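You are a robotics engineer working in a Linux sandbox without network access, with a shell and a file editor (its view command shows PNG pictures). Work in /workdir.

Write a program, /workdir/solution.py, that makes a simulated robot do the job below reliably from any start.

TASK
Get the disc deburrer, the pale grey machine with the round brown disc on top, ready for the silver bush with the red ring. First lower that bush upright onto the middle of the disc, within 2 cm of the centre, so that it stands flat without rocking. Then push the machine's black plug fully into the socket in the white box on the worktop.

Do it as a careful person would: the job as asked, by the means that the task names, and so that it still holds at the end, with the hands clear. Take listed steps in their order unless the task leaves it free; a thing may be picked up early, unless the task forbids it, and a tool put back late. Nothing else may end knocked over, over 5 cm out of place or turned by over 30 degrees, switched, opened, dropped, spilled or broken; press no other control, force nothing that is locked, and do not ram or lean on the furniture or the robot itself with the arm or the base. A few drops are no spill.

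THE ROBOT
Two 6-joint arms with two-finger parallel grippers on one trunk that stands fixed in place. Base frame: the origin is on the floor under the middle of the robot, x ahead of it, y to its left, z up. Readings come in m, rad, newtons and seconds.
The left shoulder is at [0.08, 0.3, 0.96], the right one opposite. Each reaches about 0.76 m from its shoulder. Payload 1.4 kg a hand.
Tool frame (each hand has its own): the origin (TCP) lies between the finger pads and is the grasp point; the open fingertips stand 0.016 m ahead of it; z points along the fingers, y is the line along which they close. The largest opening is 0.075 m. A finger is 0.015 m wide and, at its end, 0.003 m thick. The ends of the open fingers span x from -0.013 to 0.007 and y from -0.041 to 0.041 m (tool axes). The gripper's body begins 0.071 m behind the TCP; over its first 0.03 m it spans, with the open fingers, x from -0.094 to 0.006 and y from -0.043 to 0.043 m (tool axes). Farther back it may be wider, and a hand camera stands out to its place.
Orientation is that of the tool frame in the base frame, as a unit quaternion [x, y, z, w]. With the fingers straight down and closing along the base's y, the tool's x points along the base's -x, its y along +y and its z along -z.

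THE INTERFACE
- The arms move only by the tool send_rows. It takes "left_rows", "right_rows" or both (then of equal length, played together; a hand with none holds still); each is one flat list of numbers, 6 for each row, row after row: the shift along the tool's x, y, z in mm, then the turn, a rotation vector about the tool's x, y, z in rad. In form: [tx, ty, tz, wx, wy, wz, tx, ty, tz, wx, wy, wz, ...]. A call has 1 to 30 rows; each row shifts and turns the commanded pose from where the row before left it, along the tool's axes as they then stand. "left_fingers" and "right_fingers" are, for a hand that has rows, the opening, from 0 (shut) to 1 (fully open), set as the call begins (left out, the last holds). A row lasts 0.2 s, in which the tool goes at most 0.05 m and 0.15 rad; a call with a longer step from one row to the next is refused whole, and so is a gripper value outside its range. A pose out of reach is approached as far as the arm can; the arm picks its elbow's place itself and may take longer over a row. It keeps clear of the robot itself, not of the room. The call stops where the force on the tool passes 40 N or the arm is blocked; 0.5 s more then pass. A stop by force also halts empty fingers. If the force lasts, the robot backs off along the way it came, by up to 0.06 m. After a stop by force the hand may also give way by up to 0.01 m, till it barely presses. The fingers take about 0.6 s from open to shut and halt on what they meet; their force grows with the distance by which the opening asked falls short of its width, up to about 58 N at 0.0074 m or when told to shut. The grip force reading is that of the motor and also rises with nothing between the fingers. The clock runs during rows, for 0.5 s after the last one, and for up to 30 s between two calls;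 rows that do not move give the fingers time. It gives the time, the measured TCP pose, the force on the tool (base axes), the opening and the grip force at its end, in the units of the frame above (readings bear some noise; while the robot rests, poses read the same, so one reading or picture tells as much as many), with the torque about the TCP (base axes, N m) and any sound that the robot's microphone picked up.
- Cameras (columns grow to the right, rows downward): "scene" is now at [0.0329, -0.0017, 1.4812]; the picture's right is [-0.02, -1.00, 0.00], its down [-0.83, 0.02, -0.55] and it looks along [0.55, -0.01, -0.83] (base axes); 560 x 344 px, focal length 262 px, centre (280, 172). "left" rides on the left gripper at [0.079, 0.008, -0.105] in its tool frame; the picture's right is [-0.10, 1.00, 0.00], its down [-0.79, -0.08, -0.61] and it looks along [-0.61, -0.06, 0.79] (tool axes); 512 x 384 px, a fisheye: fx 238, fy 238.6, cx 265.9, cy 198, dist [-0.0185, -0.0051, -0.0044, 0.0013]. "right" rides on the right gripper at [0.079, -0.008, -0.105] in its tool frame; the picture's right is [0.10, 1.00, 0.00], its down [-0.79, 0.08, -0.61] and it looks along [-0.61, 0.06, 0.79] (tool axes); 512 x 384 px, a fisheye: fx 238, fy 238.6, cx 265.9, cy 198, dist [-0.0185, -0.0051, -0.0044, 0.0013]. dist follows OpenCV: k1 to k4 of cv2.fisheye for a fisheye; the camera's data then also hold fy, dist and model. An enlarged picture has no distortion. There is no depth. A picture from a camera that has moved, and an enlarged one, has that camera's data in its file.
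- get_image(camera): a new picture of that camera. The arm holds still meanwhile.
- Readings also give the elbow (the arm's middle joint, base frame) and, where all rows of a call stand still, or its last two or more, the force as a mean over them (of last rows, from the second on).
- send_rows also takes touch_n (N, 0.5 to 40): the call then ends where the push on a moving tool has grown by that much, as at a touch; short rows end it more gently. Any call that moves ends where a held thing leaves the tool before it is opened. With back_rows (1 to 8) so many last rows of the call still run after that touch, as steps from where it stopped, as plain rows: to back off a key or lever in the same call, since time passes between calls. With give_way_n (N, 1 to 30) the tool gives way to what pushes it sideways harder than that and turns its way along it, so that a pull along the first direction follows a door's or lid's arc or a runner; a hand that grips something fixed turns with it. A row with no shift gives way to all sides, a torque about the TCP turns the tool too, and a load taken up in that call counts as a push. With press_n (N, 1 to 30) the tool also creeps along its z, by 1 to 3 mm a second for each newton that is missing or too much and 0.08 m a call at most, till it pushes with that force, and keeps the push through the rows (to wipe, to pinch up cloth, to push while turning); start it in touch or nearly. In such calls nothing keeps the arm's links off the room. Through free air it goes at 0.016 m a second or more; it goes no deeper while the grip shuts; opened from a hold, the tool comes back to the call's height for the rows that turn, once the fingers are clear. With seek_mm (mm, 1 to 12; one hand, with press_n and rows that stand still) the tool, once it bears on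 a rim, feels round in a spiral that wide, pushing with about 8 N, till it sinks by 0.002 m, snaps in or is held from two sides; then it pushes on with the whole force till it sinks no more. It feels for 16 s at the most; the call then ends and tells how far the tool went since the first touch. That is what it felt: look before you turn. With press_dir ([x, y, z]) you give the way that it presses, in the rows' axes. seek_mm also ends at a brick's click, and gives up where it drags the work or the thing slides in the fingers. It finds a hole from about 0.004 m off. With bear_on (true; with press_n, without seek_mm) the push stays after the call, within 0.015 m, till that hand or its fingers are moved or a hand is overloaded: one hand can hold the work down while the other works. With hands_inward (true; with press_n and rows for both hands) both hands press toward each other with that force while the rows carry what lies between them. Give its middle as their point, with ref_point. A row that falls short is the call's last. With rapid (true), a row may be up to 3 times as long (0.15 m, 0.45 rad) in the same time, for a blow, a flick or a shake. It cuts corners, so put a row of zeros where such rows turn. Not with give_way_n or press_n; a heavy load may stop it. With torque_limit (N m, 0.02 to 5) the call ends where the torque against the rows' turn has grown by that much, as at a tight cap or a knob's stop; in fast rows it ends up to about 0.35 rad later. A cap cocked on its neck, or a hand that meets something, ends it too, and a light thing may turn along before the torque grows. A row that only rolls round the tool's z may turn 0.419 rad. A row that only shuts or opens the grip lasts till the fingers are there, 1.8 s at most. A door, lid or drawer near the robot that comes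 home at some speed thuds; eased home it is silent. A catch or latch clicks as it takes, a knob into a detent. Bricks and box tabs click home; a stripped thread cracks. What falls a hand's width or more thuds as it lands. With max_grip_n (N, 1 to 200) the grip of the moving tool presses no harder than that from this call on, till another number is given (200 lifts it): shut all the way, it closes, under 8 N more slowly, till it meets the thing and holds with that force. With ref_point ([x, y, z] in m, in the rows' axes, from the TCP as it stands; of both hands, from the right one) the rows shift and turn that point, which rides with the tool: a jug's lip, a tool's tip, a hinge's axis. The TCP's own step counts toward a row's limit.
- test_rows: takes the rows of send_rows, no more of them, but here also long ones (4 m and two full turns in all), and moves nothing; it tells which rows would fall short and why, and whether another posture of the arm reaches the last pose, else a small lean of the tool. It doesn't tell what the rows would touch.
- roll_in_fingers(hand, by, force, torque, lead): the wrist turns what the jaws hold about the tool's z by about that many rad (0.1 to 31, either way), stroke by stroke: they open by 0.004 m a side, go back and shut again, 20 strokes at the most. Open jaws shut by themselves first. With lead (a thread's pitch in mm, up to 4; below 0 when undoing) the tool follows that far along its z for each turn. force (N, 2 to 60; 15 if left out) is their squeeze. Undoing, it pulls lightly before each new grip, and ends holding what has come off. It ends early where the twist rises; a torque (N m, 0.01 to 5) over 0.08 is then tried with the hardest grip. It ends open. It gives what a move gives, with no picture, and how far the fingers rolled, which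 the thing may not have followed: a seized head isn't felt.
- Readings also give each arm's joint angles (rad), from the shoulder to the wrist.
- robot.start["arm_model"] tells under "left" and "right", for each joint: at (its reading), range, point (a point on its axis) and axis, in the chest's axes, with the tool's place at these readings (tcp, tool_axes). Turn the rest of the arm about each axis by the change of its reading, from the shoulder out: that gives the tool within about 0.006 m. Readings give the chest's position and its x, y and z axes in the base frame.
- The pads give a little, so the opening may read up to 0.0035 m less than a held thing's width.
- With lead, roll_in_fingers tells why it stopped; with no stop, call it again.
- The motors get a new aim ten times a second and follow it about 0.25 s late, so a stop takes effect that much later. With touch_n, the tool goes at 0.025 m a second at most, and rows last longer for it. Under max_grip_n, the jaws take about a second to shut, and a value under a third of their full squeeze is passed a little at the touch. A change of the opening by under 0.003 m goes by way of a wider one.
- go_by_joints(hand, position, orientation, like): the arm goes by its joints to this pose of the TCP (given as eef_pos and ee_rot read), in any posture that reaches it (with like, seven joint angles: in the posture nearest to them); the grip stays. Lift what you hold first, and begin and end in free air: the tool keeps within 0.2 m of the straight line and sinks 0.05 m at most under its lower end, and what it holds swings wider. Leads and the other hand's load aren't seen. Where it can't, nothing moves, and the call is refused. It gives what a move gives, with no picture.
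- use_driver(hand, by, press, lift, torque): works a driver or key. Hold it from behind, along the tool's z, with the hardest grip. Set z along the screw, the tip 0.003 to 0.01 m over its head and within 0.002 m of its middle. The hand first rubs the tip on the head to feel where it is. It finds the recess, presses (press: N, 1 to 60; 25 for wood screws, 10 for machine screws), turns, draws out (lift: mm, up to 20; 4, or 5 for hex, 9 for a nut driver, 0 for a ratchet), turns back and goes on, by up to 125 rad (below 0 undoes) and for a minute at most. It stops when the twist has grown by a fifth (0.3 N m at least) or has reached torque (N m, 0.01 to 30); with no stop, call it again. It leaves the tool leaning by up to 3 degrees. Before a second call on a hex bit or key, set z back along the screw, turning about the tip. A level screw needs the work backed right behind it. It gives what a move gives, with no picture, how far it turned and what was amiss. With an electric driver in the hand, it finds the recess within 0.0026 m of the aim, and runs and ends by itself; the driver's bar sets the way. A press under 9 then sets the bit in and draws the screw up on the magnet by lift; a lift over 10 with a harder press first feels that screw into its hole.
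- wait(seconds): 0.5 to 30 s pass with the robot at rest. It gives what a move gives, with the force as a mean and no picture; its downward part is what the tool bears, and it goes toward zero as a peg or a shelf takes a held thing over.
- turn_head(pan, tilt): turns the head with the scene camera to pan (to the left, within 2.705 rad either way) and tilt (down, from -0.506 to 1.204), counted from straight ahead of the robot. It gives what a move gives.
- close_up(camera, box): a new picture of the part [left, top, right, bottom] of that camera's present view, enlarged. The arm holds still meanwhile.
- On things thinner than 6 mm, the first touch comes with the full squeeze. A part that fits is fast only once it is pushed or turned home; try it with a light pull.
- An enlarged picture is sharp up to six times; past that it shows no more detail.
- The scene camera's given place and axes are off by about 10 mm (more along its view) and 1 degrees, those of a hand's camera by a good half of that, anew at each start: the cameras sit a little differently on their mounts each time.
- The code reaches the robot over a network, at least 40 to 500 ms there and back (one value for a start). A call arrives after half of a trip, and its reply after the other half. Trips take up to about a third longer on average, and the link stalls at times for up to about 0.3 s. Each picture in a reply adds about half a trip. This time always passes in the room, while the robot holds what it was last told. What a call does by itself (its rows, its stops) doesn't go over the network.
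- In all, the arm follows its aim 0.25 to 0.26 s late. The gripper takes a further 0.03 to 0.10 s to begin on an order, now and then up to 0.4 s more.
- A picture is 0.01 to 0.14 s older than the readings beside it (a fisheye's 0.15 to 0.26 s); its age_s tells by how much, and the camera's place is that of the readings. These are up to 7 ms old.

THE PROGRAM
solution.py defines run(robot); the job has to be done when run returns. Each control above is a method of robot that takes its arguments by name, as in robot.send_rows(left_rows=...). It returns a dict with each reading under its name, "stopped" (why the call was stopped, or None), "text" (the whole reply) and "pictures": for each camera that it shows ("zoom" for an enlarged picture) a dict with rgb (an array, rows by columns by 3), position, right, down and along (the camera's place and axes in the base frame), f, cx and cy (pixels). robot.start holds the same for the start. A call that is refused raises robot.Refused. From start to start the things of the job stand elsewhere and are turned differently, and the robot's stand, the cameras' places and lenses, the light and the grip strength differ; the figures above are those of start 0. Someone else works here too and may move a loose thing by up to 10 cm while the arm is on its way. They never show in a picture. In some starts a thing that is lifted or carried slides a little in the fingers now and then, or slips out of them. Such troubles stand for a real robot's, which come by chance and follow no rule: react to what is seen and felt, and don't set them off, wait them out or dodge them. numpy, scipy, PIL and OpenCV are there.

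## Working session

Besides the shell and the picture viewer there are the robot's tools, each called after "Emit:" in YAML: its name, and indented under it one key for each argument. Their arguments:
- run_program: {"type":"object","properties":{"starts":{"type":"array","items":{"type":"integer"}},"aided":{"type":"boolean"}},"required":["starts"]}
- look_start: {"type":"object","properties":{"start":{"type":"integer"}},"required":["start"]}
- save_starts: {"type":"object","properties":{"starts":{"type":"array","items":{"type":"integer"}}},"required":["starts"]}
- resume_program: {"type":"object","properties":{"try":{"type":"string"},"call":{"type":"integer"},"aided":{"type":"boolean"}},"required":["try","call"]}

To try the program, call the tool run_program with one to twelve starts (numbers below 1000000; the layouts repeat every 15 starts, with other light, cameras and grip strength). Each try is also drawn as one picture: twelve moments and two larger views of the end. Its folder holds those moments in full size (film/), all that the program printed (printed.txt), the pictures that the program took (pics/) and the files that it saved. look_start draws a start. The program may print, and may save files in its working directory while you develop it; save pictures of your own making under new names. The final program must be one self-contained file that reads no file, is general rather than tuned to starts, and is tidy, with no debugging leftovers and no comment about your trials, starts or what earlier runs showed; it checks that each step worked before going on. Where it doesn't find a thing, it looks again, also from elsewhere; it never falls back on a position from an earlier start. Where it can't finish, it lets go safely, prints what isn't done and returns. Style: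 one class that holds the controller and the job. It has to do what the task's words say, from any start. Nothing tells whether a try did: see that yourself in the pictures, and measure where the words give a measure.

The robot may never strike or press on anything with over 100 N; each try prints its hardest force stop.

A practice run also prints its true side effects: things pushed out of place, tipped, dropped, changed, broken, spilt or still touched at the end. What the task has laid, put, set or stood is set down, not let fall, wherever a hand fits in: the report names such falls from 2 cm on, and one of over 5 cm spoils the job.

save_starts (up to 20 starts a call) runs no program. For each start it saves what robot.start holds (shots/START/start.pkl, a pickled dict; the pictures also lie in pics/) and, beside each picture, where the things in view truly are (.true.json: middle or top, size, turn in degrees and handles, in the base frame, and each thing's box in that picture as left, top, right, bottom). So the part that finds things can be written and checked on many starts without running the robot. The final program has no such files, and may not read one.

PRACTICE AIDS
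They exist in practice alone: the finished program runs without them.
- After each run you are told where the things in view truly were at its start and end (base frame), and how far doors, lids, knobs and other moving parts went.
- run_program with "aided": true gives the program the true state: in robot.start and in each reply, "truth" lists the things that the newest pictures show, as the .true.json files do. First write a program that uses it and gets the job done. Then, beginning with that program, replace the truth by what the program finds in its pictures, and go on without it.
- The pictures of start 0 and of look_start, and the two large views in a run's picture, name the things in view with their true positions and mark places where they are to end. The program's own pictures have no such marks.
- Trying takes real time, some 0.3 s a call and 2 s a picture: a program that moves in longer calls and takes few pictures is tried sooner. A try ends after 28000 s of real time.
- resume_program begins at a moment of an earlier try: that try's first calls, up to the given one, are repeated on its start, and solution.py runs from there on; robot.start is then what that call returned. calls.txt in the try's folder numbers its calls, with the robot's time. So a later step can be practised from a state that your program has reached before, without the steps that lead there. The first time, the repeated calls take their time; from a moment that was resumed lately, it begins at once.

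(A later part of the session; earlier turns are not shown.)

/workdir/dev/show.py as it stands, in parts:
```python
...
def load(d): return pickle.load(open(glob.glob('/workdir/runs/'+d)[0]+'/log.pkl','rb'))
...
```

```bash
cd /workdir/dev; cat p6.py; cat exp5.py; cat devtail.py
```

```text
    # ------------------------------------------------------------ the plug (right hand)

    def socket_bearings(self, margin=0.012):
        corners = apply(self.socket, grid((-0.042, 0.042), (-0.042, 0.042), [0]))
        cam = self.hand_view("right", corners, margin)
        cam["screens"].append(cuboid(self.plug, PLUG + 0.002))
        socket = self.bearings("right", cam, find_socket, self.socket, 0.42)
        if socket is not None:
            self.white["right"] = plate_colour(cam, socket)
        return socket is not None

    def plug_in(self, cam, name, groups, sigma, trust, least=9, **options):
        """Take the plug's pose from a picture, trying each group of poses. Tells whether it shows."""
        cam["screens"] += self.screens("socket", "case")
        guesses = sum((plug_guesses(cam, poses, self.white[name], 6, **options) for poses in groups), [])
        found = find_plug(cam, guesses, self.white[name], sigma, self.plug, trust)
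        self.tell(found)  # dev
        if found["score"] < 0.55 or found["worth"] < least:
            return False
        self.plug, self.unsure = found["pose"], sightline(cam, found["pose"])
        return True

    def plug_poses(self, span, step, leans):
        """Poses near the plug's last one: on the worktop with each range of lean, on the socket's box, and in the socket."""
        places, turns = self.surface(at(self.plug), span, step), about(Z, np.arange(0, 180, 15))
        low, plate = places[places[:, 2] < self.table + 0.01], places[np.abs(places[:, 2] - self.socket[2, 3]) < 0.001]
        groups = [resting(low, leanings(*lean)[:, None] @ turns) for lean in leans]
        return groups + [resting(plate, leanings(*leans[0])[:, None] @ turns), self.seat(np.arange(0, 0.02, 0.002))]

    def plug_from_head(self):
        """Search all that the cord reaches, with the hand aside."""
        self.go("right", hand_pose(at(self.socket) + [-0.08, -0.15, 0.12], 45, 45))
        self.tag = 'aside'  # dev
        self.socket_bearings(0.05)
        centre, sigma = at(self.socket) + [0.07, 0, 0], spread((0.005, 0.005, 0.001), 8)
        cam = self.head_view(centre, 0.3)
        self.white["scene"] = plate_colour(cam, self.socket)
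        for leans in ([(0, 0)], [(0, 0), (10, 45), (50, 100)]):
            self.tag = 'head'  # dev
            self.plug = pose(centre)
            if self.plug_in(cam, "scene", self.plug_poses(0.11, 0.004, leans), sigma, 0, 18 if len(leans) == 1 else 6):
                self.tag = 'head2'  # dev
                if self.plug_in(self.head_view(at(self.plug), 0.15), "scene", self.plug_poses(0.03, 0.003, leans), sigma, 2):
                    return
        raise RuntimeError("the plug is not to be seen")

    def plug_at_hand(self, span):
        """Look for the plug near its last place."""
        self.socket_bearings()
        cam = self.hand_view("right", at(self.plug), 0.035 + span)
        offsets = np.arange(-0.008, 0.009, 0.002)
        groups = [moved(self.plug, grid(offsets, offsets) @ cam["pose"][:3, :2].T)] + self.plug_poses(span, 0.004, [(0, 45)])
        return self.plug_in(cam, "right", groups, spread((0.002, 0.002, 0.0015), 6), 6)

    def plug_in_fingers(self, span, degrees, trust):
        """Find how the plug lies in the fingers. Gripped flat on two faces, it can only swing."""
        here, held, width = self.where("right"), self.plug_held, self.width("right")
        k = np.argmax(np.abs(held[1, :2]))
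        flat = abs(width - 2 * PLUG[k]) < 0.0009
        swings = np.radians(np.arange(-degrees, degrees + 1, 5 if flat else 10))
        others, offsets = [0] if flat else swings, np.arange(-span, span + 0.001, 0.003)
        held = moved(held, -held[1, 3] * Y, flat * np.cross(held[:3, k], Y) * np.sign(held[1, k]))
        poses = moved(held, grid(offsets, [-0.002, 0, 0.002], offsets)[:, None], grid(others, swings, others))
        sigma = np.kron(np.eye(2), axes(here)) * spread(span / 4 + 0.001, (0.7, 4, 0.7) if flat else 5)
        self.plug = here @ held
        cam = self.hand_view("right", at(self.plug) - 0.005 * Z, 0.045)
        if not self.plug_in(cam, "right", [here @ poses.reshape(-1, 4, 4)], sigma, trust, turns=[0]):
            return False
        self.say('held', _mm(twist(self.plug_held, inv(here) @ self.plug)), self.width('right'))  # dev
        self.plug_held = inv(here) @ self.plug
        return True

    def plug_across(self):
        """Where the hand does not hide the held plug from the head, better its pose by that second line of sight."""
        cam, here = self.head_view(at(self.plug), 0.15), self.where("right")
        cam["screens"] = hand_solids(here, self.width("right"))
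        sigma, line = np.diag(spread(0, 2)), np.linalg.eigh(self.unsure)[1][:, -1]
        sigma[:3, :3] = np.linalg.cholesky(2 * self.unsure)
        guesses = moved(self.plug, np.outer(np.arange(-0.012, 0.013, 0.003), line))
        found = max((fit(cam, plug_outline, P, sigma, 0.002, self.plug, 0.0003) for P in guesses), key=merit)
        self.tell(found, 'across')  # dev
        if found["score"] > 0.6 and found["shown"] > 0.45:
            self.plug, self.plug_held = found["pose"], inv(here) @ found["pose"]
            self.unsure = inv(inv(self.unsure) + inv(sightline(cam, self.plug)))

    def cord_heading(self, plug):
        """How far a plug is turned from its seat, counted the way that does not wind the cord round it."""
        return (heading(-axes(self.socket).T @ plug[:3, 1]) + 140) % 360 - 140

    def seating(self, held):
        """What speaks against seating a plug that is held like this: how far askew it has to go in, and want of room."""
        plugs, pins = self.seat(np.array([[-0.004], [0.012]])), apply(held, -PINS * Z)
        hands = self.reachable("right", plugs @ inv(held), pins)
        askew = twist(plugs[0], hands[0] @ held)[..., 3:] / np.radians([7, 7, 4])
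        return (askew ** 2).sum(-1) + self.crowding(hands[1], breadth(held) + 0.004)

    def plan_plug(self, tried):
        """Choose a grip that the hand can take where the plug stands and keep into the socket, and an opening.
        The fingers may come a little askew: the plug turns to them as they shut."""
        grips, swivel, cost = plug_grips()
        cost += self.seating(inv(grips))
        k, yaw, roll = grid(range(len(grips)), np.arange(-18, 19, 6), np.arange(-25, 26, 5)).T
        flat = swivel[k] % 90 == 0
        cost = cost[k] + (yaw / np.where(flat, 18, 1)) ** 2 + (roll / np.where(flat, 20, 14)) ** 2
        use = (cost < 16) & (np.abs(self.cord_heading(self.plug) + swivel[k] + yaw - 12) < 130)
        grips, cost, swivel, yaw, roll = grips[k[use]], cost[use], swivel[k[use]], yaw[use], roll[use]
        hands = self.plug @ pose(0 * Z, about(Z, yaw) @ turn(np.radians(roll)[:, None] * (about(Z, swivel) @ Y))) @ grips
        opening = np.minimum(breadth(inv(hands) @ self.plug) + 0.012, FULL)
        short = norm(twist(hands, self.reachable("right", hands, margin=0.07)), axis=1)
        tight = norm(twist(hands, self.reachable("right", hands, margin=0.25)), axis=1)
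        cost += (short / 0.04) ** 2 + (tight / 0.09) ** 2 + 0.2 * norm(twist(self.where("right"), hands)[:, 3:], axis=1)
        for before in tried:
            cost += 0.5 * np.exp(-(norm(twist(before, hands) / spread(0.02, 20), axis=1)) ** 2)
        use = np.argsort(cost)[:5000]
        best = use[np.argmin(cost[use] + self.crowding(hands[use], opening[use] - 0.006))]
        self.say('plan e %.0f swivel %.0f lean %.0f h %.0f yaw %.0f roll %.0f az %.0f open %.0f gap %.1f short %.1f seat %.2f cost %.2f' % (self.cord_heading(self.plug), swivel[best], 180 - tilt(grips[best]), 1000 * apply(grips[best], 0.016 * Z)[2], yaw[best], roll[best], (heading(hands[best, :3, 1]) + 90) % 360 - 180, opening[best] * 1000, 1000 * clearance(hands[best], opening[best], self.boxes.values()), np.degrees(short[best]), self.seating(inv(grips[best])[None])[0], cost[best]), _mm(at(grips[best])), len(cost), loud=True)  # dev
        self.plug_held = inv(grips[best])
        spare = clearance(hands[best], opening[best], self.boxes.values())
        return hands[best], min(FULL, opening[best] + np.clip(2 * spare - 0.004, 0, 0.008))

    def take_plug(self, tried):
        """Grip and lift the plug. Tells whether the fingers hold it."""
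        grip, opening = self.plan_plug(tried)
        for _ in range(3):
            here, before = self.where("right"), grip
            above = moved(here, max(0, grip[2, 3] + 0.05 - here[2, 3]) * Z)
            above, hover = self.reachable("right", np.array([above, raised(grip, 0.05)]), margin=0.25)
            self.go("right", above, hover, opening=opening)
            self.settle("right", hover, (0.003, 0.003, 0.006), 2)
            self.tag = 'hover'  # dev
            if not self.plug_at_hand(0.024):
                return False
            grip, opening = self.plan_plug(tried)
            if norm(twist(before, grip) / spread(0.02, 20)) < 1:
                break
        tried.append(grip)
        self.fingers("right", opening)
        self.settle("right", self.reachable("right", raised(grip, 0.025), margin=0.18), (0.002, 0.002, 0.004), 3)
        self.plug_stood = self.plug
        self.tag = 'low'  # dev
        if self.plug_at_hand(0.008) and norm(twist(self.plug_stood, self.plug) / spread(0.01, 15)) > 1:
            return False
        grip = self.reachable("right", moved(grip, at(self.plug) - at(self.plug_stood)), margin=0.05)
        self.settle("right", self.reachable("right", raised(grip, 0.012)), (0.002, 0.002, 0.004), 3)
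        self.settle("right", grip, 0.002, 4)
        self.say('at', self.true()); self.snap(self.hand_view("right", at(self.plug), 0.05), 'at')  # dev
        width = self.fingers("right", 0)
        self.say('width %.1f for %.1f' % (1000 * width, 1000 * breadth(self.plug_held)), self.true(), loud=True)  # dev
        if not -0.003 < width - breadth(self.plug_held) < 0.0025:
            return False
        self.tag = 'lifted'  # dev
        self.go("right", self.reachable("right", moved(grip, 0.05 * Z), margin=0.2), speed=0.06)
        self.plug_in_fingers(0.009, 30, 3)
        return self.holds_plug()

    def holds_plug(self):
        return 0.03 < self.width("right") < 0.058

    def holding(self, plug):
        """The hand's pose that gives the held plug this pose, or as nearly as the arm can."""
        return self.reachable("right", plug @ inv(self.plug_held), apply(self.plug_held, -PINS * Z), 0.08)

    def aloft(self, plug):
        """A pose of the plug above this one, where the cord hangs free of the socket's box and is not yet taut."""
        plug = moved(plug, (self.socket[2, 3] + PINS + 0.035 - plug[2, 3]) * Z)
        cord = apply(plug, -0.033 * Y) - apply(self.machine, CORD_ROOT)
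        return moved(plug, -unit(cord) * max(0, norm(cord) - CORD))

    def seat(self, depth=0.0):
        """The plug's pose on the middle of the socket, with the cord leaving to the back and the pins so deep."""
        return self.socket @ pose(np.multiply.outer(PINS - depth, Z), about(Z, 90))

    def pins(self, known=()):
        """Where the plug's pins end, from the middle of the socket, given that they end at zero on the known axes."""
        tips, known = apply(self.plug, -PINS * Z) - at(self.socket), list(known)
        return tips - self.unsure[:, known] @ inv(self.unsure[np.ix_(known, known)]) @ tips[known]

    def sunk(self):
        """How deep the pins are in the socket."""
        shift = self.pins((0, 1)) - self.pins()
        agrees = shift @ inv(self.unsure + 0.001 ** 2 * np.eye(3)) @ shift < 12
        return -self.pins((0, 1))[2] * (agrees and tilt(self.plug) < 18 and abs(self.cord_heading(self.plug)) < 15)

    def hold_at(self, goal, within, tries):
        """Bring the held plug's pins to a pose."""
        self.settle("right", self.holding(goal), within, tries, apply(self.plug_held, -PINS * Z))

    def sight(self, span, degrees):
        self.socket_bearings()
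        if not (self.holds_plug() and (self.plug_in_fingers(span, degrees, 5) or self.plug_in_fingers(0.012, 30, 2))):
            return False
        self.plug_across()
        return True

    def carry_plug(self, goal, gap):
        """Take the held plug up, round and across, and down to a gap above a pose."""
        start = self.where("right") @ self.plug_held
        share, spin = np.linspace(0, 1, 4), self.cord_heading(goal) - self.cord_heading(start)
        path = pose(at(start) + np.outer(share ** 2, at(goal) - at(start)), about(Z, share * spin) @ axes(levelled(start)))
        self.go("right", *[self.holding(self.aloft(P)) for P in path], self.holding(moved(goal, (gap + 0.008) * Z)), speed=0.1)
        if self.holds_plug():
            self.hold_at(moved(goal, gap * Z), (0.003, 0.003, 0.005), 3)

    def put_plug(self):
        """Put the held plug into the socket, or else back where it stood."""
        cost = self.seating(self.plug_held[None])[0]
        self.say('seating %.2f' % cost, loud=True)  # dev
        if cost < 8:
            self.carry_plug(self.seat(), 0.012)
            self.tag = 'over'  # dev
            if self.sight(0.006, 20) and self.insert():
                return
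        if self.holds_plug():
            self.carry_plug(self.plug_stood, 0.01)
            self.hold_at(moved(self.plug_stood, 0.002 * Z), (0.004, 0.004, 0.003), 3)
            self.say('stand', self.true(), loud=True)  # dev

    def push(self, force):
        """Press the held plug down with a little twist to and fro, ease off and look. Tells whether it is still held."""
        self.exert("right", -force, speed=0.05)
        pins = pose(apply(self.read("right") @ self.plug_held, -PINS * Z))
        self.glide("right", pins @ pose(0 * Z, about(Z, np.array([5, -5, 0]))) @ inv(pins) @ self.aim["right"], 0.05)
        self.ease("right")
        self.tag = 'pushed'  # dev
        seen = self.sight(0.003, 10)
        self.say('pushed', force, _mm(self.pins()), 'sunk %.1f' % (1000 * self.sunk()), self.true(), loud=True)  # dev
        return seen

    def insert(self):
        """Feel for the holes, each time allowing for where the pins came down before. Tells whether they are in."""
        allowance = 0 * X
        for _ in range(10):
            self.hold_at(moved(self.seat(), allowance + 0.005 * Z), (0.0015, 0.0015, 0.003), 4)
            self.tag = 'aim'  # dev
            if not self.sight(0.003, 10):
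                return False
            self.hold_at(moved(self.seat(), allowance + 0.003 * Z), (0.001, 0.001, 0.003), 5)
            self.say('aimed', _mm(apply(self.where('right') @ self.plug_held, -PINS * Z) - at(self.socket)), self.true(), loud=True)  # dev
            self.glide("right", [moved(self.aim["right"], -0.005 * Z)], 0.02)
            if not self.push(10) or 0.0015 < self.sunk() < 0.006 and not self.push(16):
                return False
            if self.sunk() > 0.004:
                return True
            allowance = np.clip(allowance - 0.7 * self.pins([2]), -0.006, 0.006)
            self.exert("right", 0)
            self.glide("right", [moved(self.aim["right"], 0.006 * Z)], 0.03)
        return False

    def press_home(self, force):
        """Push on the plug's back with the shut fingertips, gently at first and then briefly with this force."""
        tip, top = np.array([0.005, 0, 0.016]), apply(self.seat(self.sunk()), 0.012 * Z)
        azimuth, lean = grid(np.arange(-20, 41, 5), np.arange(10, 60, 5)).T
        poses = hand_pose(top, azimuth, lean) @ pose(-tip)
        goal = poses[np.argmin(self.strain("right", poses, 0.0) + (lean / 70) ** 2)]
        self.go("right", moved(goal, 0.025 * Z), speed=0.08, opening=0)
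        self.settle("right", moved(goal, 0.01 * Z), (0.003, 0.003, 0.005), 2, tip)
        self.socket_bearings()
        self.settle("right", moved(goal, 0.003 * Z), (0.0015, 0.0015, 0.004), 4, tip)
        self.glide("right", [moved(self.aim["right"], -0.006 * Z)], 0.03)
        if self.exert("right", -8) and self.exert("right", -16):
            self.say('tip', _mm(apply(self.where('right'), tip) - at(self.socket)), self.true(), loud=True)  # dev
            if (np.abs(apply(self.where("right"), tip) - at(self.socket)) < (0.011, 0.011, 0.037)).all():
                self.exert("right", -force, speed=0.24)
            self.say('pressed', self.now['right_ft_force'], _mm(apply(self.where('right'), tip) - at(self.socket)), self.true(), loud=True)  # dev
        self.force["right"] = 0.0
        self.go("right", self.reachable("right", moved(goal, 0.04 * Z)), speed=0.2)

    def step_back(self):
        """Let go of the plug, rise clear of it and see where it is."""
        self.fingers("right", max(0.06, self.width("right")))
        self.say('open', self.true(), loud=True)  # dev
        self.force["right"], here = 0.0, self.where("right")
        high = moved(here, max(0.01, self.socket[2, 3] + 0.075 - here[2, 3]) * Z)
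        view = hand_pose(at(self.socket) + [-0.01, 0, 0.08], 10, 35)
        self.go("right", self.reachable("right", high, margin=0.2), self.reachable("right", view, margin=0.2), speed=0.1)
        self.tag = 'left'  # dev
        self.plug = self.seat(0.01)
        if not (self.plug_at_hand(0.008) and self.sunk() > 0.002):
            self.plug_from_head()

    def plug_up(self):
        self.calibrate("right", -1)
        self.plug_from_head()
        tried, forces = [], [42, 38, 32]
        for _ in range(6):
            if self.sunk() > 0.002 and forces:
                self.press_home(forces.pop())
            elif self.take_plug(tried):
                self.put_plug()
            self.step_back()
            self.say('sunk %.1f' % (1000 * self.sunk()), loud=True)  # dev
            if self.sunk() > (0.015 if self.snapped else 0.018):
                self.say('DONE', self.true(), loud=True)  # dev
                return
        raise RuntimeError("the plug is not in its socket")

    def work(self):
        self.survey()
        self.stand_bush()
        self.park("left")
        self.plug_up()
        self.park("right")
def main(job):
    job.work()


# ================= dev only
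import pickle as _pk, time as _tm
np.set_printoptions(precision=1, suppress=True, linewidth=170)
_LOG = []
BUSH = 'red-ringed short bush'
_PICS = []
def _mm(t): return np.round(t * [1000, 1000, 1000, 57.3, 57.3, 57.3][:len(t)], 1)
_camera = camera
def camera(p):
    c = _camera(p); c['raw'] = p['rgb']; return c
_fit = fit
def _logged(name):
    f = globals()[name]
    def g(cam, *a, **k):
        r = f(cam, *a, **k)
        if not any(cam['raw'] is p for p in _PICS): _PICS.append(cam['raw'])
        _LOG.append(dict(fn=name, pic=[cam['raw'] is p for p in _PICS].index(True), cam={k: cam[k] for k in ('pose', 'f', 'centre', 'screens')},
                         args=[x if not (isinstance(x, np.ndarray) and x.size > 200000) else None for x in a], kw=k, out=r, t=_JOB[0].now['time_s'], truth=_JOB[0].now.get('truth'), tag=_JOB[0].tag))
        return r
    globals()[name] = g
for _n in ('find_socket', 'find_machine', 'find_bush', 'find_plug', 'find_held_plug'):
    if _n in globals(): _logged(_n)
_JOB = [None]
class Dev(Job):
    tag = ''
    def __init__(s, robot):
        _JOB[0] = s; s.lines = []; s.moves = []; super().__init__(robot)
    def say(s, *a, loud=False):
        line = '%3d %5.1f ' % (s.robot.n, s.now['time_s']) + ' '.join(str(x) for x in a)
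        s.lines.append(('*' if loud else ' ') + line)
        if loud and globals().get('LOUD'): print(line)
    def send(s, hand, aims, opening=None, **o):
        ok = super().send(hand, aims, opening, **o)
        s.moves.append((hand, s.aim[hand], s.read(hand), s.where(hand), s.joints(hand), s.now[hand + '_ft_force'], s.width(hand), s.now['time_s']))
        if not ok or 'hear' in s.now['text'] or 'sound' in s.now['text']: s.say('SEND', hand, ok, str(s.now['stopped'])[:85], [l[:90] for l in s.now['text'].split('\n') if 'reach' in l or 'sound' in l or 'hear' in l], loud=True)
        return ok
    def settle(s, hand, goal, *a, **k):
        n = len(s.moves); ok = super().settle(hand, goal, *a, **k)
        s.say('settle', hand, ok, len(s.moves) - n, _mm(twist(goal, s.where(hand))), 'lead', _mm(twist(s.read(hand), s.aim[hand])))
        return ok
    def bearings(s, hand, cam, finder, known, least):
        b = s.where(hand); ok = super().bearings(hand, cam, finder, known, least)
        s.say('bearings', hand, ok is not None, '%.2f %.2f' % (_LOG[-1]['out']['score'], _LOG[-1]['out']['shown']), _mm(twist(b, s.where(hand))))
        return ok
    def tell(s, found, tag=None):
        if found['score']:
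            P = found['pose']
            s.say('plug %s %.2f %.2f w%.0f' % (tag or s.tag, found['score'], found['shown'], found.get('worth', 0)), _mm(apply(P, -0.0103 * Z) - at(s.socket)), 'yaw %.0f tilt %.0f' % (heading(P[:3, 0]), tilt(P)), s.true())
    def true(s, name='disc deburrer plug'):
        T = {t['name']: t for t in s.now.get('truth', [])}
        if name in T:
            ref = s.T0['socket' if 'plug' in name else 'abrasive disc']['centre']; t = T[name]
            return 'TRUE %s yaw %s tilt %s' % (np.round((np.array(t['centre']) - [ref[0], ref[1], 0.909 if 'plug' in name else 0.87]) * 1000), t.get('yaw'), t.get('tilt'))
        return ''
    def close_up(s, name, low, high, size):
        low, high = np.clip(low, 0, size - 20), np.clip(high, 20, size)
        r = s.robot.close_up(camera=name, box=[int(v) for v in np.r_[low, np.maximum(high, low + 20)]])
        if 'truth' in r: s.now['truth'] = r['truth']
        return camera(r['pictures']['zoom'])
    def snap(s, cam, tag):
        _PICS.append(cam['raw']); _LOG.append(dict(fn='snap', pic=len(_PICS) - 1, cam={k: cam[k] for k in ('pose', 'f', 'centre', 'screens')}, args=[], kw={}, out=None, t=s.now['time_s'], truth=s.now.get('truth'), tag=tag))
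    def dump(s):
        state = {k: v for k, v in s.__dict__.items() if k not in ('robot', 'now')}
        _pk.dump(dict(log=_LOG, pics=_PICS, state=state), open('log.pkl', 'wb'))
        open('lines.txt', 'w').write('\n'.join(s.lines) + '\n')
import copy as _cp
class _Counted:
    def __init__(s, robot): s.r = robot; s.n = 0; s.start = robot.start; s.Refused = robot.Refused; s.shots = {}
    def __getattr__(s, name):
        f = getattr(s.r, name)
        def g(**k):
            if _JOB[0] is not None:
                s.shots[s.n] = _cp.deepcopy({k: v for k, v in _JOB[0].__dict__.items() if k not in ('robot', 'now', 'lines', 'moves', 'wide', 'fisheye', 'calibrate')})
            s.n += 1
            return f(**k)
        return g
def run(robot):
    robot = _Counted(robot)
    if 'RESUME' in globals():
        old = _pk.load(open('/workdir/runs/%s/log.pkl' % RESUME[0], 'rb'))
        job = Dev.__new__(Dev); job.__dict__.update(old['state']); job.__dict__.update(old['state'].get('shots', {}).get(RESUME[1], {}))
        job.robot, job.now, job.lines, job.moves = robot, dict(old['state'].get('last', {}), **robot.start), [], []; _JOB[0] = job; job.shots = None; job.last = None
        robot.n = RESUME[1]
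    else:
        job = Dev(robot)
        job.T0 = {t['name']: t for t in robot.start.get('truth', [])}
    try:
        main(job)
    except RuntimeError as e:
        job.say('GAVE UP', e, loud=True); print(e)
    finally:
        job.shots = robot.shots; job.last = {k: v for k, v in job.now.items() if k != 'pictures'}
        job.dump()
```

```bash
cd /workdir/dev; cat p5.py; cat t_or.py; cat t_plan.py; cat sm.sh
```

```text
    # ------------------------------------------------------------ the bush (left hand)

    def machine_bearings(self):
        corners = apply(self.machine, grid((-0.08, 0.08), (-0.085, 0.085), (-0.06, 0)))
        self.bearings("left", self.hand_view("left", corners, 0.02), find_machine, self.machine, 0.6)

    def bush_from_head(self):
        """Search the worktop round the machine, with the hand aside."""
        for place, azimuth in (([-0.18, 0.22, 0.12], -25), ([-0.2, 0.38, 0.14], -35), ([-0.22, 0.1, 0.16], 0)):
            self.go("left", self.reachable("left", hand_pose(at(self.machine) + place, azimuth, 45)))
            self.tag = 'first'  # dev
            self.machine_bearings()
            for side in (0.1, 0.25, -0.1):
                centre = at(self.machine) + [-0.03, side, -0.06]
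                cam = self.head_view(centre, 0.45)
                cam["screens"] = self.screens("case", "bin")
                for lying, step in ((False, 0.002), (True, 0.003)):
                    poses = bush_poses(cam, self.surface(centre, 0.2, step), lying)
                    found = find_bush(cam, poses, spread((0.01, 0.01, 0.003), (2, 2, 5)))
                    if found["score"] > 0.58:
                        return found["pose"]
        raise RuntimeError("the bush is not to be seen")

    def bush_at_hand(self, expected, span, degrees):
        """The bush as the left camera sees it, near an expected pose, or None."""
        cam = self.hand_view("left", apply(expected, np.outer((0, BUSH_HEIGHT), Z)), 0.025 + span)
        offsets, turns = np.linspace(-span, span, 13), np.radians(np.linspace(-degrees, degrees, 7))
        middle = pose(BUSH_HEIGHT / 2 * Z)
        poses = moved(expected @ middle, grid(offsets, offsets, offsets)[:, None], np.outer(turns, self.where("left")[:3, 1]))
        found = find_bush(cam, poses.reshape(-1, 4, 4) @ inv(middle), spread(0.006, 3))
        self.say('bush %.2f %.2f' % (found['score'], found['shown']))  # dev
        return found["pose"] if found["score"] > 0.45 else None

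    def plan_bush(self, bush):
        """The hand's pose on the bush, as low as there is room for, from which it also reaches the disc."""
        height, azimuth, lean = np.meshgrid((0.025, 0.031, 0.049), np.arange(-80, 51, 5), np.arange(25, 71, 5), indexing="ij")
        grips, ends = [hand_pose(at(P) + height[..., None] * Z, azimuth, lean) @ pose(-0.003 * Z) for P in (bush, self.machine)]
        cost = self.strain("left", grips, 0.048, 0.12) + self.strain("left", ends, 0.048).min(1, keepdims=True)
        cost += (azimuth / 250) ** 2 + ((lean - 45) / 45) ** 2 + (height - 0.025) / 0.02
        self.say('plan bush', np.round(cost.min(), 2), [v.flat[cost.argmin()] for v in (height, azimuth, lean)], loud=True)  # dev
        return grips.reshape(-1, 4, 4)[cost.argmin()]

    def plan_righting(self, bush):
        """The hand's pose on the neck of the lying bush, with the pads clear of the barrel so that it can swing."""
        along = unit(bush[:3, 2] * [1, 1, 0])
        back, askew, lean, roll = grid((0, 180), np.arange(-20, 21, 10), np.arange(0, 66, 5), np.arange(-25, 26, 5)).T
        neck, azimuth = apply(bush, RING * Z), heading(along) + back + askew
        below = about(Z, azimuth) @ about(X, roll) @ (-0.008 * Z)
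        grips = hand_pose(neck + below, azimuth, lean, roll) @ pose([-0.007, 0, -0.016])
        pad = apply(inv(bush) @ grips, pad_points()[0])
        lowest = np.where(norm(pad[..., :2], axis=-1) < 0.012, pad[..., 2], np.inf).min(1)
        grips = moved(grips, np.outer(0.04 - lowest, along))
        cost = self.strain("left", grips, 0.038, 0.06) + (askew / 15) ** 2 + (roll / 20) ** 2 + ((lean - 20 - back / 6) / 45) ** 2
        self.say('plan righting', np.round(cost.min(), 2), [v[cost.argmin()] for v in (azimuth, askew, lean, roll)], loud=True)  # dev
        return grips[cost.argmin()]

    def reach_bush(self, bush, grip, opening):
        """Bring the open fingers round the bush, looking at it on the way down. Tells whether it was still there."""
        self.go("left", self.reachable("left", moved(grip, max(0.05, self.table + 0.16 - grip[2, 3]) * Z)), opening=opening)
        for rise, span in ((0.05, 0.014), (0.025, 0.008)):
            hover = self.reachable("left", raised(grip, rise))
            self.go("left", hover, speed=0.08)
            self.settle("left", hover, (0.002, 0.002, 0.004), 4)
            self.tag = 'rise %g' % rise  # dev
            seen = self.bush_at_hand(bush, span, 3)
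            if seen is None:
                return False
            shift = apply(seen, BUSH_HEIGHT / 2 * Z) - apply(bush, BUSH_HEIGHT / 2 * Z)
            self.say('bush shift', _mm(shift), 'tilt %.1f' % tilt(seen), self.true(BUSH))  # dev
            bush, grip = moved(bush, shift), moved(grip, shift)
        self.settle("left", self.reachable("left", raised(grip, 0.012)), (0.002, 0.002, 0.005), 3)
        self.settle("left", self.reachable("left", grip), 0.002)
        self.bush_held = inv(self.where("left")) @ bush
        return True

    def holds_bush(self):
        return 2 * NECK - 0.006 < self.width("left") < 2 * BARREL + 0.003

    def swing_bush(self, grip, angle):
        """From this grip on the lying bush, take its neck so many degrees over the edge of its foot.
        As far as there is room, the hand turns along and levels its fingers."""
        bush, shares = grip @ self.bush_held, np.linspace(0, angle / 90, 4)
        neck, edge = apply(bush, 0.05 * Z), at(bush) - BARREL * Z
        pivot, across = apply(inv(grip), neck), unit(np.cross(neck - edge, Z))
        helping = np.cross(grip[:3, 1], across) * np.sign(grip[:3, 1] @ across) + 0.3 * across
        swing = pose(edge, about(across, angle)) @ pose(-edge)
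        goals = moved(grip @ pose(pivot), apply(swing, neck) - neck, np.outer(shares, helping)) @ pose(-pivot)
        cost = self.strain("left", goals, 2 * NECK) + (norm(helping) * (1 - shares) / 0.4) ** 2
        goal, self.force["left"] = self.reachable("left", goals[cost.argmin()], pivot), 1.0 * (angle > 0)
        self.go("left", goal, speed=0.04)
        self.settle("left", goal, 0.003, 3, pivot)
        self.say('arc', angle, self.width('left'), self.true(BUSH), loud=True)  # dev
        return swing @ bush

    def right_bush(self, bush):
        """Stand the lying bush up, with a squeeze that lifts its neck and yet lets it swing."""
        if not self.reach_bush(bush, self.plan_righting(bush), 0.04):
            return
        grip, opening = self.where("left"), 2 * NECK - 0.0009
        for _ in range(4):
            self.fingers("left", opening)
            self.tag = 'swung'  # dev
            seen = self.bush_at_hand(self.swing_bush(grip, 25), 0.012, 25)
            if seen is None or tilt(seen) < 81:
                for angle in (45, 62, 76, 88):
                    self.swing_bush(grip, angle)
                return
            opening += 0.00025 * np.sign(seen[2, 3] - self.table - BARREL - 0.008)
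            self.swing_bush(grip, 0)
            self.fingers("left", 0.032)

    def set_bush(self):
        """Grip the bush, carry it over the machine and lower it onto the middle of the disc. Tells whether it got there."""
        self.fingers("left", 0)
        self.say('bush width %.1f' % (1000 * self.width('left')), self.true(BUSH), loud=True)  # dev
        here = self.where("left")
        bush, self.force["left"] = here @ self.bush_held, BUSH_WEIGHT
        if not self.holds_bush() or not self.go("left", moved(here, (self.machine[2, 3] + 0.025 - bush[2, 3]) * Z), speed=0.1):
            return False
        turns = np.arange(-100, 101, 5)
        for _ in range(2):
            self.tag = 'held'  # dev
            bush = self.bush_at_hand(self.where("left") @ self.bush_held, 0.012, 20)
            if bush is None or not self.holds_bush():
                return False
            self.say('in hand', _mm(twist(self.where('left') @ self.bush_held, bush)), self.width('left'), self.true(BUSH), loud=True)  # dev
            self.bush_held = inv(self.where("left")) @ bush
            ends = pose(at(self.machine), about(Z, turns) @ axes(levelled(bush))) @ inv(self.bush_held)
            end = ends[np.argmin(self.strain("left", ends, FULL) + (turns / 300) ** 2)]
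            over = moved(end, max(0.025, self.machine[2, 3] + 0.05 - (end @ self.mount["left"])[2, 3]) * Z)
            if len(turns) > 1:
                if not self.go("left", over, speed=0.1):
                    return False
                self.settle("left", over, 0.004, 2)
                self.machine_bearings()
                turns = np.zeros(1)
        self.go("left", moved(end, 0.018 * Z), speed=0.05)
        self.settle("left", moved(end, 0.012 * Z), (0.002, 0.002, 0.004), 3)
        self.settle("left", moved(end, 0.005 * Z), (0.002, 0.002, 0.003), 3)
        self.say('low', self.true(BUSH), loud=True)  # dev
        if not self.holds_bush():
            return False
        self.set_down("left")
        self.say('down', _mm(twist(end, self.where('left'))), self.true(BUSH), loud=True)  # dev
        self.fingers("left", FULL)
        return True

    def let_go(self, hand, opening, rise):
        """Open the fingers and lift them clear."""
        self.fingers(hand, opening)
        self.force[hand], here = 0.0, self.where(hand)
        self.go(hand, self.reachable(hand, moved(here, rise * Z - 0.015 * unit(here[:3, 2] * [1, 1, 0]))), speed=0.08)

    def stand_bush(self):
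        self.calibrate("left", 1)
        for _ in range(10):
            bush = self.bush_from_head()
            self.say('bush from head', _mm(at(bush) - at(self.machine)), self.true(BUSH), loud=True)  # dev
            if norm(at(bush) - at(self.machine)) < 0.014 and tilt(bush) < 8:
                self.boxes["bush"] = (bush @ pose(BUSH_HEIGHT / 2 * Z), (BARREL, BARREL, BUSH_HEIGHT / 2))
                return
            if tilt(bush) > 45:
                self.right_bush(bush)
            elif self.reach_bush(bush, self.plan_bush(bush), 0.052) and self.set_bush():
                self.go("left", raised(self.where("left"), 0.015) @ pose(-0.06 * Z), speed=0.08)
                continue
            self.say('failed', self.width('left'), self.true(BUSH), loud=True)  # dev
            self.let_go("left", 0.052, max(0.02, self.table + 0.18 - self.where("left")[2, 3]))
        raise RuntimeError("the bush does not stand on the middle of the disc")

exec(open('/workdir/dev/t_plan.py').read().rsplit("if __name__",1)[0])
def study(k):
    job,e=layout(k)
    sw,lean,roll=grid(np.arange(-110,21,10),np.arange(-20,71,10),np.arange(-50,51,10)).T
    g=hand_pose(0*Z,sw-90,lean,roll)@pose(0.004*-Z)
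    held=inv(g); n=held[:,1,:3]; w=2*(np.abs(n)@(PLUG-ROUNDING)+ROUNDING)
    hands=job.plug@g
    short=np.degrees(norm(twist(hands,job.reachable('right',hands,margin=0.12)),axis=1))
    c1=clearance(hands,w+0.012,job.boxes.values())*1000
    seat=job.seat(0.004)@g
    short2=np.degrees(norm(twist(seat,job.reachable('right',seat,margin=0.12)),axis=1))
    c2=clearance(seat,w,job.boxes.values())*1000
    cost=(short/4)**2+(short2/6)**2+np.exp(-c1/5)+np.exp(-c2/5)
    print('layout',k,e)
    for s in np.unique(sw):
        idx=np.where(sw==s)[0]; idx=idx[np.argsort(cost[idx])[:3]]
        if cost[idx[0]]<8: print('%4d'%s,' | '.join('L%3d R%3d c%4.1f s%.0f/%.0f g%.0f/%.0f'%(lean[i],roll[i],cost[i],short[i],short2[i],c1[i],c2[i]) for i in idx))
for k in map(int,sys.argv[1:]): study(k)
exec(open('/workdir/dev/show.py').read().split("if __name__")[0])
exec(open('/workdir/dev/p4.py').read()+open('/workdir/dev/p5.py').read()+open('/workdir/dev/p6.py').read())
def _mm(t): return np.round(t * [1000, 1000, 1000, 57.3, 57.3, 57.3][:len(t)], 1)
Job.tell=lambda *a: None
Job.say=lambda s,*a,**k: print(*a)
lay=[(75,30,-91),(73,-13,-99),(109,7,-55),(94,12,-65),(89,9,-1),(81,-19,141),(95,7,64),(72,-16,-78),(85,-5,137),(103,2,-117),(92,-35,24),(109,26,122),(114,11,6),(106,-4,-87),(87,-32,193)]
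def layout(k):
    d={1:'028_start5',5:'028_start5',13:'024_start13',8:'028_start8',10:'033_start10',14:'028_start8',9:'028_start9'}.get(k,'028_start11')
    job=Job.__new__(Job); job.__dict__.update(load(d)["state"]); job.now=job.last; x,y,e=lay[k]
    job.plug=job.socket@pose([x/1000,y/1000,-0.0078],about(Z,90+e)); job.boxes['bush']=(job.machine@pose(0.029*Z),(0.018,0.018,0.029))
    return job,e
if __name__=='__main__':
  for k in map(int,sys.argv[1:] or range(15)):
    job,e=layout(k); t=time.time(); print('%2d'%k,end=' '); job.plan_plug([])
  print(time.time()-t)
#!/bin/bash
# sm.sh RUN [starts] : loud lines
r=$1; shift; for d in $(if [ $# = 0 ]; then ls -dv /workdir/runs/${r}_start*; else for s in "$@"; do echo /workdir/runs/${r}_start$s; done; fi); do echo "== $(basename $d)"; grep '^\*' $d/lines.txt | sed -E 's/^\* *//; s/ +/ /g; s/\[ /[/g; s/\.0 / /g; s/\. / /g; s/\.\]/]/g; s/stopped in row [0-9]+ \([a-z]+ hand\): //; s/SEND //; s/TRUE/T/; s/^([0-9]+) [0-9.]+ /\1 /; s/ gap .* cost/ cost/; s/ \(hand on something outside\); the c//' | cut -c1-${W:-125}; done
```

```bash
cd /workdir; ls runs | tail -30; ls runs/058_start5 runs/058_start5/film runs/058_start5/pics | head -80; cat dev/show.py; cat dev/ed.py; ls shots | head -30
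```

```text
047_start2
047_start3
047_start4
047_start6
048_start10
048_start11
048_start12
048_start13
048_start14
048_start7
048_start8
048_start9
049_start1
049_start11
049_start13
049_start14
049_start2
049_start3
049_start8
050_start8
051_start8
052_start2
053_start11
054_start11
055_start11
056_start11
057_start11
058_start11
058_start14
058_start5
runs/058_start5:
calls.txt
film
film.png
lines.txt
log.pkl
pics
printed.txt
solution.py

runs/058_start5/film:
00_0s.png
01_24s.png
02_59s.png
03_85s.png
04_109s.png
05_146s.png
06_202s.png
07_259s.png
08_324s.png
09_400s.png
10_539s.png
11_650s.png

runs/058_start5/pics:
000_left.json
000_left.png
000_right.json
000_right.png
000_scene.json
000_scene.png
002_scene.json
002_scene.png
003_zoom.json
003_zoom.png
004_zoom.json
004_zoom.png
005_zoom.json
005_zoom.png
010_zoom.json
010_zoom.png
014_zoom.json
014_zoom.png
015_zoom.json
015_zoom.png
022_zoom.json
022_zoom.png
027_zoom.json
027_zoom.png
037_zoom.json
037_zoom.png
044_zoom.json
044_zoom.png
045_zoom.json
045_zoom.png
066_zoom.json
066_zoom.png
067_zoom.json
067_zoom.png
075_zoom.json
075_zoom.png
079_zoom.json
079_zoom.png
080_zoom.json
080_zoom.png
081_zoom.json
081_zoom.png
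088_zoom.json
088_zoom.png
089_zoom.json
089_zoom.png
096_zoom.json
096_zoom.png
098_zoom.json
098_zoom.png
103_zoom.json
103_zoom.png
111_zoom.json
111_zoom.png
112_zoom.json
# show.py run_dir [fn substr] [first:last] : tiles the logged fits
exec(open('/workdir/dev/dv.py').read())
import glob
SH=dict(find_socket='socket_outline',find_machine='machine_outline',find_bush='bush_outline',find_plug='plug_outline',find_held_plug='held_outline')
def load(d): return pickle.load(open(glob.glob('/workdir/runs/'+d)[0]+'/log.pkl','rb'))
def camof(L,e):
    c=e['cam']; R=axes(c['pose'])
    cam=camera(dict(rgb=L['pics'][e['pic']],right=R[:,0],down=R[:,1],along=R[:,2],position=at(c['pose']),f=c['f'],cx=c['centre'][0],cy=c['centre'][1])); cam['screens']=[cuboid(*b) if isinstance(b,tuple) else b for b in c['screens']]; return cam
def picture(L,k,size=360,marks=True):
    rgb=L['pics'][k]; im=gam(rgb,0.7).copy(); txt=''
    for e in L['log']:
        if e['pic']!=k: continue
        o=e['out']; o=o[0][0] if isinstance(o,tuple) else o
        txt=txt or '%d t%.0f %s'%(k,e['t'],e['tag'])
        if o and o['pose'] is not None:
            txt+=' %s%.2f'%(e['fn'][5],o['score'])
            _,uv,_,_,_,w,_=seen_as(camof(L,e),globals()[SH[e['fn']]],o['pose'])
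            for q in uv[w>0]*marks: cv2.circle(im,tuple(int(round(x*16)) for x in q),16,(0,255,0) if e['fn'] in('find_socket','find_machine') else (255,0,255),-1,cv2.LINE_AA,4)
    if rgb.shape[0]!=344: im=im[::-1,::-1]
    im=cv2.resize(im,None,fx=size/im.shape[1],fy=size/im.shape[1],interpolation=cv2.INTER_AREA).copy()
    cv2.putText(im,txt,(3,14),0,0.45,(0,0,0),3); cv2.putText(im,txt,(3,14),0,0.45,(255,255,0),1)
    return im
if __name__=='__main__':
    ims=[]; size=int(sys.argv[1])
    for spec in sys.argv[2:]:
        d,_,sel=spec.partition('@'); L=load(d); ks=list(range(len(L['pics'])))
        if sel: ks=eval('ks[%s]'%sel) if ':' in sel else [ks[int(i)] for i in sel.split(',')]
        ims+=[picture(L,k,size) for k in ks]
    tile(ims,max(1,min(len(ims),1300//size)),'/workdir/dev/t.png')
def sub(f,a,b):
    s=open(f).read(); assert s.count(a)==1,(f,a,s.count(a)); open(f,'w').write(s.replace(a,b))
def between(f,a,b,new):
    s=open(f).read(); i=s.index(a); j=s.index(b,i) if b else len(s); open(f,'w').write(s[:i]+new+s[j:])
0
1
10
11
12
13
14
2
3
4
5
6
7
8
9
```

```bash
cd /workdir/dev; W=150 bash sm.sh 058 | grep -v bush | head -90
```

```text
== 058_start5
30 in hand [0 1.7 0.2 0.4 1.1 -0.1] 0.0341 T [-77 119 152] yaw -80 tilt 2
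36 in hand [-0.6 -0.2 0.4 0.2 0.4 -0 ] 0.0341 T [-1 -6 146] yaw -75 tilt 1
43 low T [-2 -1 134] yaw -75 tilt 1
47 down [-3.5 1.9 -0.7 0.6 1.6 0.1] T [-4 0 125] yaw -75 tilt 1
64 plan e 140 swivel -58 lean 55 h -2 yaw 0 roll 25 az 83 open 69 cost 8.26 [0.7 0.4 7.6] 9837
70 plan e 142 swivel -58 lean 55 h -8 yaw 0 roll 25 az 84 open 69 cost 7.98 [0.7 0.4 1.6] 10299
82 width 0 for 52.2 T [105 -7 -18] yaw -104 tilt 1
83 open T [99 -12 -18] yaw -112 tilt 2
94 sunk -0.0
94 plan e 154 swivel -90 lean 25 h -5 yaw 0 roll 25 az 64 open 58 cost 19.79 [25.2 0 9.4] 7373
100 plan e 154 swivel -70 lean 50 h -3 yaw 0 roll 25 az 84 open 67 cost 20.41 [0.7 0.3 7.6] 6116
106 plan e 151 swivel -70 lean 45 h -4 yaw 0 roll 25 az 82 open 67 cost 20.19 [0.7 0.2 7.7] 7386
122 width 0 for 49.1 T [112 22 -19] yaw -74 tilt 60
123 open T [111 29 -20] yaw -74 tilt 66
134 sunk -0.0
134 plan e 188 swivel -64 lean 10 h -8 yaw 0 roll 15 az 94 open 67 cost 31.28 [-0.2 -0.1 8 ] 3546
140 plan e 188 swivel -64 lean 10 h -8 yaw 0 roll 15 az 93 open 67 cost 33.47 [-0.2 -0.1 8 ] 3486
149 width 0 for 50.9 T [124 39 -19] yaw -60 tilt 66
150 open T [123 16 -18] yaw -74 tilt 53
161 sunk -0.0
161 plan e -138 swivel 90 lean 65 h -3 yaw -6 roll 5 az -37 open 57 cost 4.94 [-23.8 0 3.5] 7899
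167 open T [123 16 -18] yaw -74 tilt 51
178 sunk -0.0
178 plan e -139 swivel 90 lean 65 h -3 yaw -6 roll 5 az -39 open 57 cost 5.29 [-23.8 0 3.5] 7884
184 plan e 182 swivel -64 lean 5 h -8 yaw 0 roll 20 az 93 open 68 cost 15.64 [0.1 0 8 ] 3941
190 plan e 180 swivel -64 lean 5 h -8 yaw 0 roll 20 az 92 open 68 cost 14.06 [0.1 0 8 ] 3990
201 width 0 for 50.9 T [133 6 -19] yaw -89 tilt 63
202 open T [124 4 -18] yaw -77 tilt 51
213 sunk -0.0
213 plan e -138 swivel 90 lean 70 h 1 yaw 0 roll 5 az -31 open 53 cost 5.49 [-23.9 0 6.1] 7884
219 open T [123 16 -17] yaw -73 tilt 48
229 sunk -0.0
229 GAVE UP the plug is not in its socket
== 058_start11
29 in hand [-3.7 0.4 0.3 0.2 4.9 -0 ] 0.0339 T [-79 219 152] yaw 3 tilt 2
35 in hand [0.4 -0.5 0 -0.6 -3.8 0.1] 0.0339 T [-12 -14 159] yaw 0 tilt 6
41 low T [1 -2 125] yaw 0 tilt 1
46 down [-4.2 3.8 -0 1 1.5 -0.1] T [-4 2 125] yaw 0 tilt 1
63 plan e 122 swivel -53 lean 50 h -6 yaw 0 roll 10 az 68 open 68 cost 2.59 [0.6 0.5 4.6] 18109
70 plan e 122 swivel -53 lean 50 h -6 yaw 0 roll 5 az 68 open 67 cost 2.48 [0.6 0.5 4.6] 18116
84 width 53.6 for 52.8 T [111 29 -17] yaw -146 tilt 4
87 seating 1.45
105 stand T [121 37 9] yaw -147 tilt 15
106 open T [105 23 -5] yaw -141 tilt 8
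116 sunk -0.0
116 plan e 102 swivel -64 lean 70 h -7 yaw 0 roll 25 az 49 open 68 cost 31.83 [0.8 0.4 -1.7] 18736
122 plan e 107 swivel -64 lean 70 h -7 yaw 0 roll 25 az 53 open 68 cost 56.89 [0.8 0.4 -1.7] 18062
133 width 0 for 50.9 T [87 9 -21] yaw 59 tilt 90
134 open T [82 11 -18] yaw 102 tilt 90
143 GAVE UP the plug is not to be seen
== 058_start14
29 in hand [-4.1 -1.9 -0.9 -2 5.3 -0 ] 0.0338 T [-44 164 149] yaw 72 tilt 1
35 in hand [0.5 -0 0.1 0.1 -0.7 0.1] 0.0338 T [-5 -9 146] yaw 52 tilt 4
41 low T [1 -4 126] yaw 55 tilt 5
46 down [-1.2 0.4 5 -0.1 -0.1 -0 ] T [-1 -2 126] yaw 55 tilt 4
63 plan e 193 swivel -58 lean 0 h -11 yaw 0 roll -5 az 136 open 66 cost 3.46 [0 0 5] 5487
69 plan e 192 swivel -58 lean 0 h -11 yaw 0 roll 0 az 135 open 64 cost 2.63 [0 0 5] 5489
82 width 9.7 for 52.2 T [115 -53 -19] yaw -135 tilt 13
83 open T [104 -61 -28] yaw -150 tilt 40
94 sunk -0.0
94 plan e 127 swivel 0 lean 10 h -6 yaw 0 roll 0 az 120 open 47 cost 0.81 [-0 1 9.9] 17293
100 open T [104 -61 -28] yaw -150 tilt 40
110 sunk -0.0
110 plan e 121 swivel 0 lean 15 h -6 yaw 0 roll 0 az 121 open 47 cost 0.75 [-0 1.6 9.8] 18879
115 plan e 69 swivel 0 lean 60 h -4 yaw -12 roll 15 az 54 open 60 cost 2.68 [-0 5.2 4 ] 24987
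122 open T [104 -61 -28] yaw -150 tilt 40
132 sunk -0.0
132 plan e 123 swivel 0 lean 15 h -6 yaw 0 roll 0 az 120 open 47 cost 0.75 [-0 1.6 9.8] 18882
138 plan e 104 swivel -0 lean 35 h -4 yaw 0 roll 0 az 117 open 47 cost 0.41 [-0 3.4 8.9] 19673
144 plan e 108 swivel -0 lean 30 h -5 yaw 0 roll 0 az 120 open 47 cost 0.40 [-0 3 9.2] 18885
159 width 34.9 for 35.4 T [103 -61 -28] yaw -151 tilt 41
162 seating 0.06
163 right False the held thing left the tool; the commanded pose is no []
166 open T [84 -64 -42] yaw -164 tilt 28
176 sunk -0.0
176 plan e 110 swivel 0 lean 15 h -9 yaw 0 roll 5 az 103 open 49 cost 0.70 [-0 1.6 6.8] 18880
182 open T [84 -64 -42] yaw -164 tilt 28
192 sunk -0.0
192 plan e 110 swivel 0 lean 15 h -9 yaw 0 roll 5 az 104 open 49 cost 0.71 [-0 1.6 6.8] 18882
198 open T [84 -64 -42] yaw -164 tilt 28
208 sunk -0.0
208 GAVE UP the plug is not in its socket
```

```bash
cd /workdir/dev; python3 - <<'E'
import pickle
for s in (5,11,14):
    L=pickle.load(open('/workdir/runs/058_start%d/log.pkl'%s,'rb'))
    print(s,[(e['pic'],e['tag'],e['fn'][5:9]) for e in L['log']][8:26])
E
```

```text
5 [(8, 'held', 'mach'), (9, 'held', 'bush'), (10, 'first', 'mach'), (11, 'first', 'bush'), (12, 'aside', 'sock'), (13, 'head', 'plug'), (14, 'head2', 'plug'), (15, 'hover', 'sock'), (16, 'hover', 'plug'), (17, 'low', 'sock'), (18, 'low', 'plug'), (19, 'at', ''), (20, 'left', 'sock'), (21, 'left', 'plug'), (22, 'aside', 'sock'), (23, 'head', 'plug'), (24, 'head2', 'plug'), (25, 'hover', 'sock')]
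11 [(8, 'held', 'mach'), (9, 'held', 'bush'), (10, 'first', 'mach'), (11, 'first', 'bush'), (12, 'aside', 'sock'), (13, 'head', 'plug'), (14, 'head2', 'plug'), (15, 'hover', 'sock'), (16, 'hover', 'plug'), (17, 'low', 'sock'), (18, 'low', 'plug'), (19, 'at', ''), (20, 'lifted', 'plug'), (21, 'over', 'sock'), (22, 'over', 'plug'), (23, 'over', 'plug'), (24, 'left', 'sock'), (25, 'left', 'plug')]
14 [(8, 'held', 'mach'), (9, 'held', 'bush'), (10, 'first', 'mach'), (11, 'first', 'bush'), (12, 'aside', 'sock'), (13, 'head', 'plug'), (14, 'head2', 'plug'), (15, 'hover', 'sock'), (16, 'hover', 'plug'), (17, 'low', 'sock'), (18, 'low', 'plug'), (19, 'at', ''), (20, 'left', 'sock'), (21, 'left', 'plug'), (22, 'aside', 'sock'), (23, 'head', 'plug'), (23, 'head', 'plug'), (24, 'head2', 'plug')]
```

```bash
cd /workdir/dev; python3 show.py 430 '058_start5@13,14,19' '058_start11@13,14,19' '058_start14@13,14,19'
```

```text
(no output)
```

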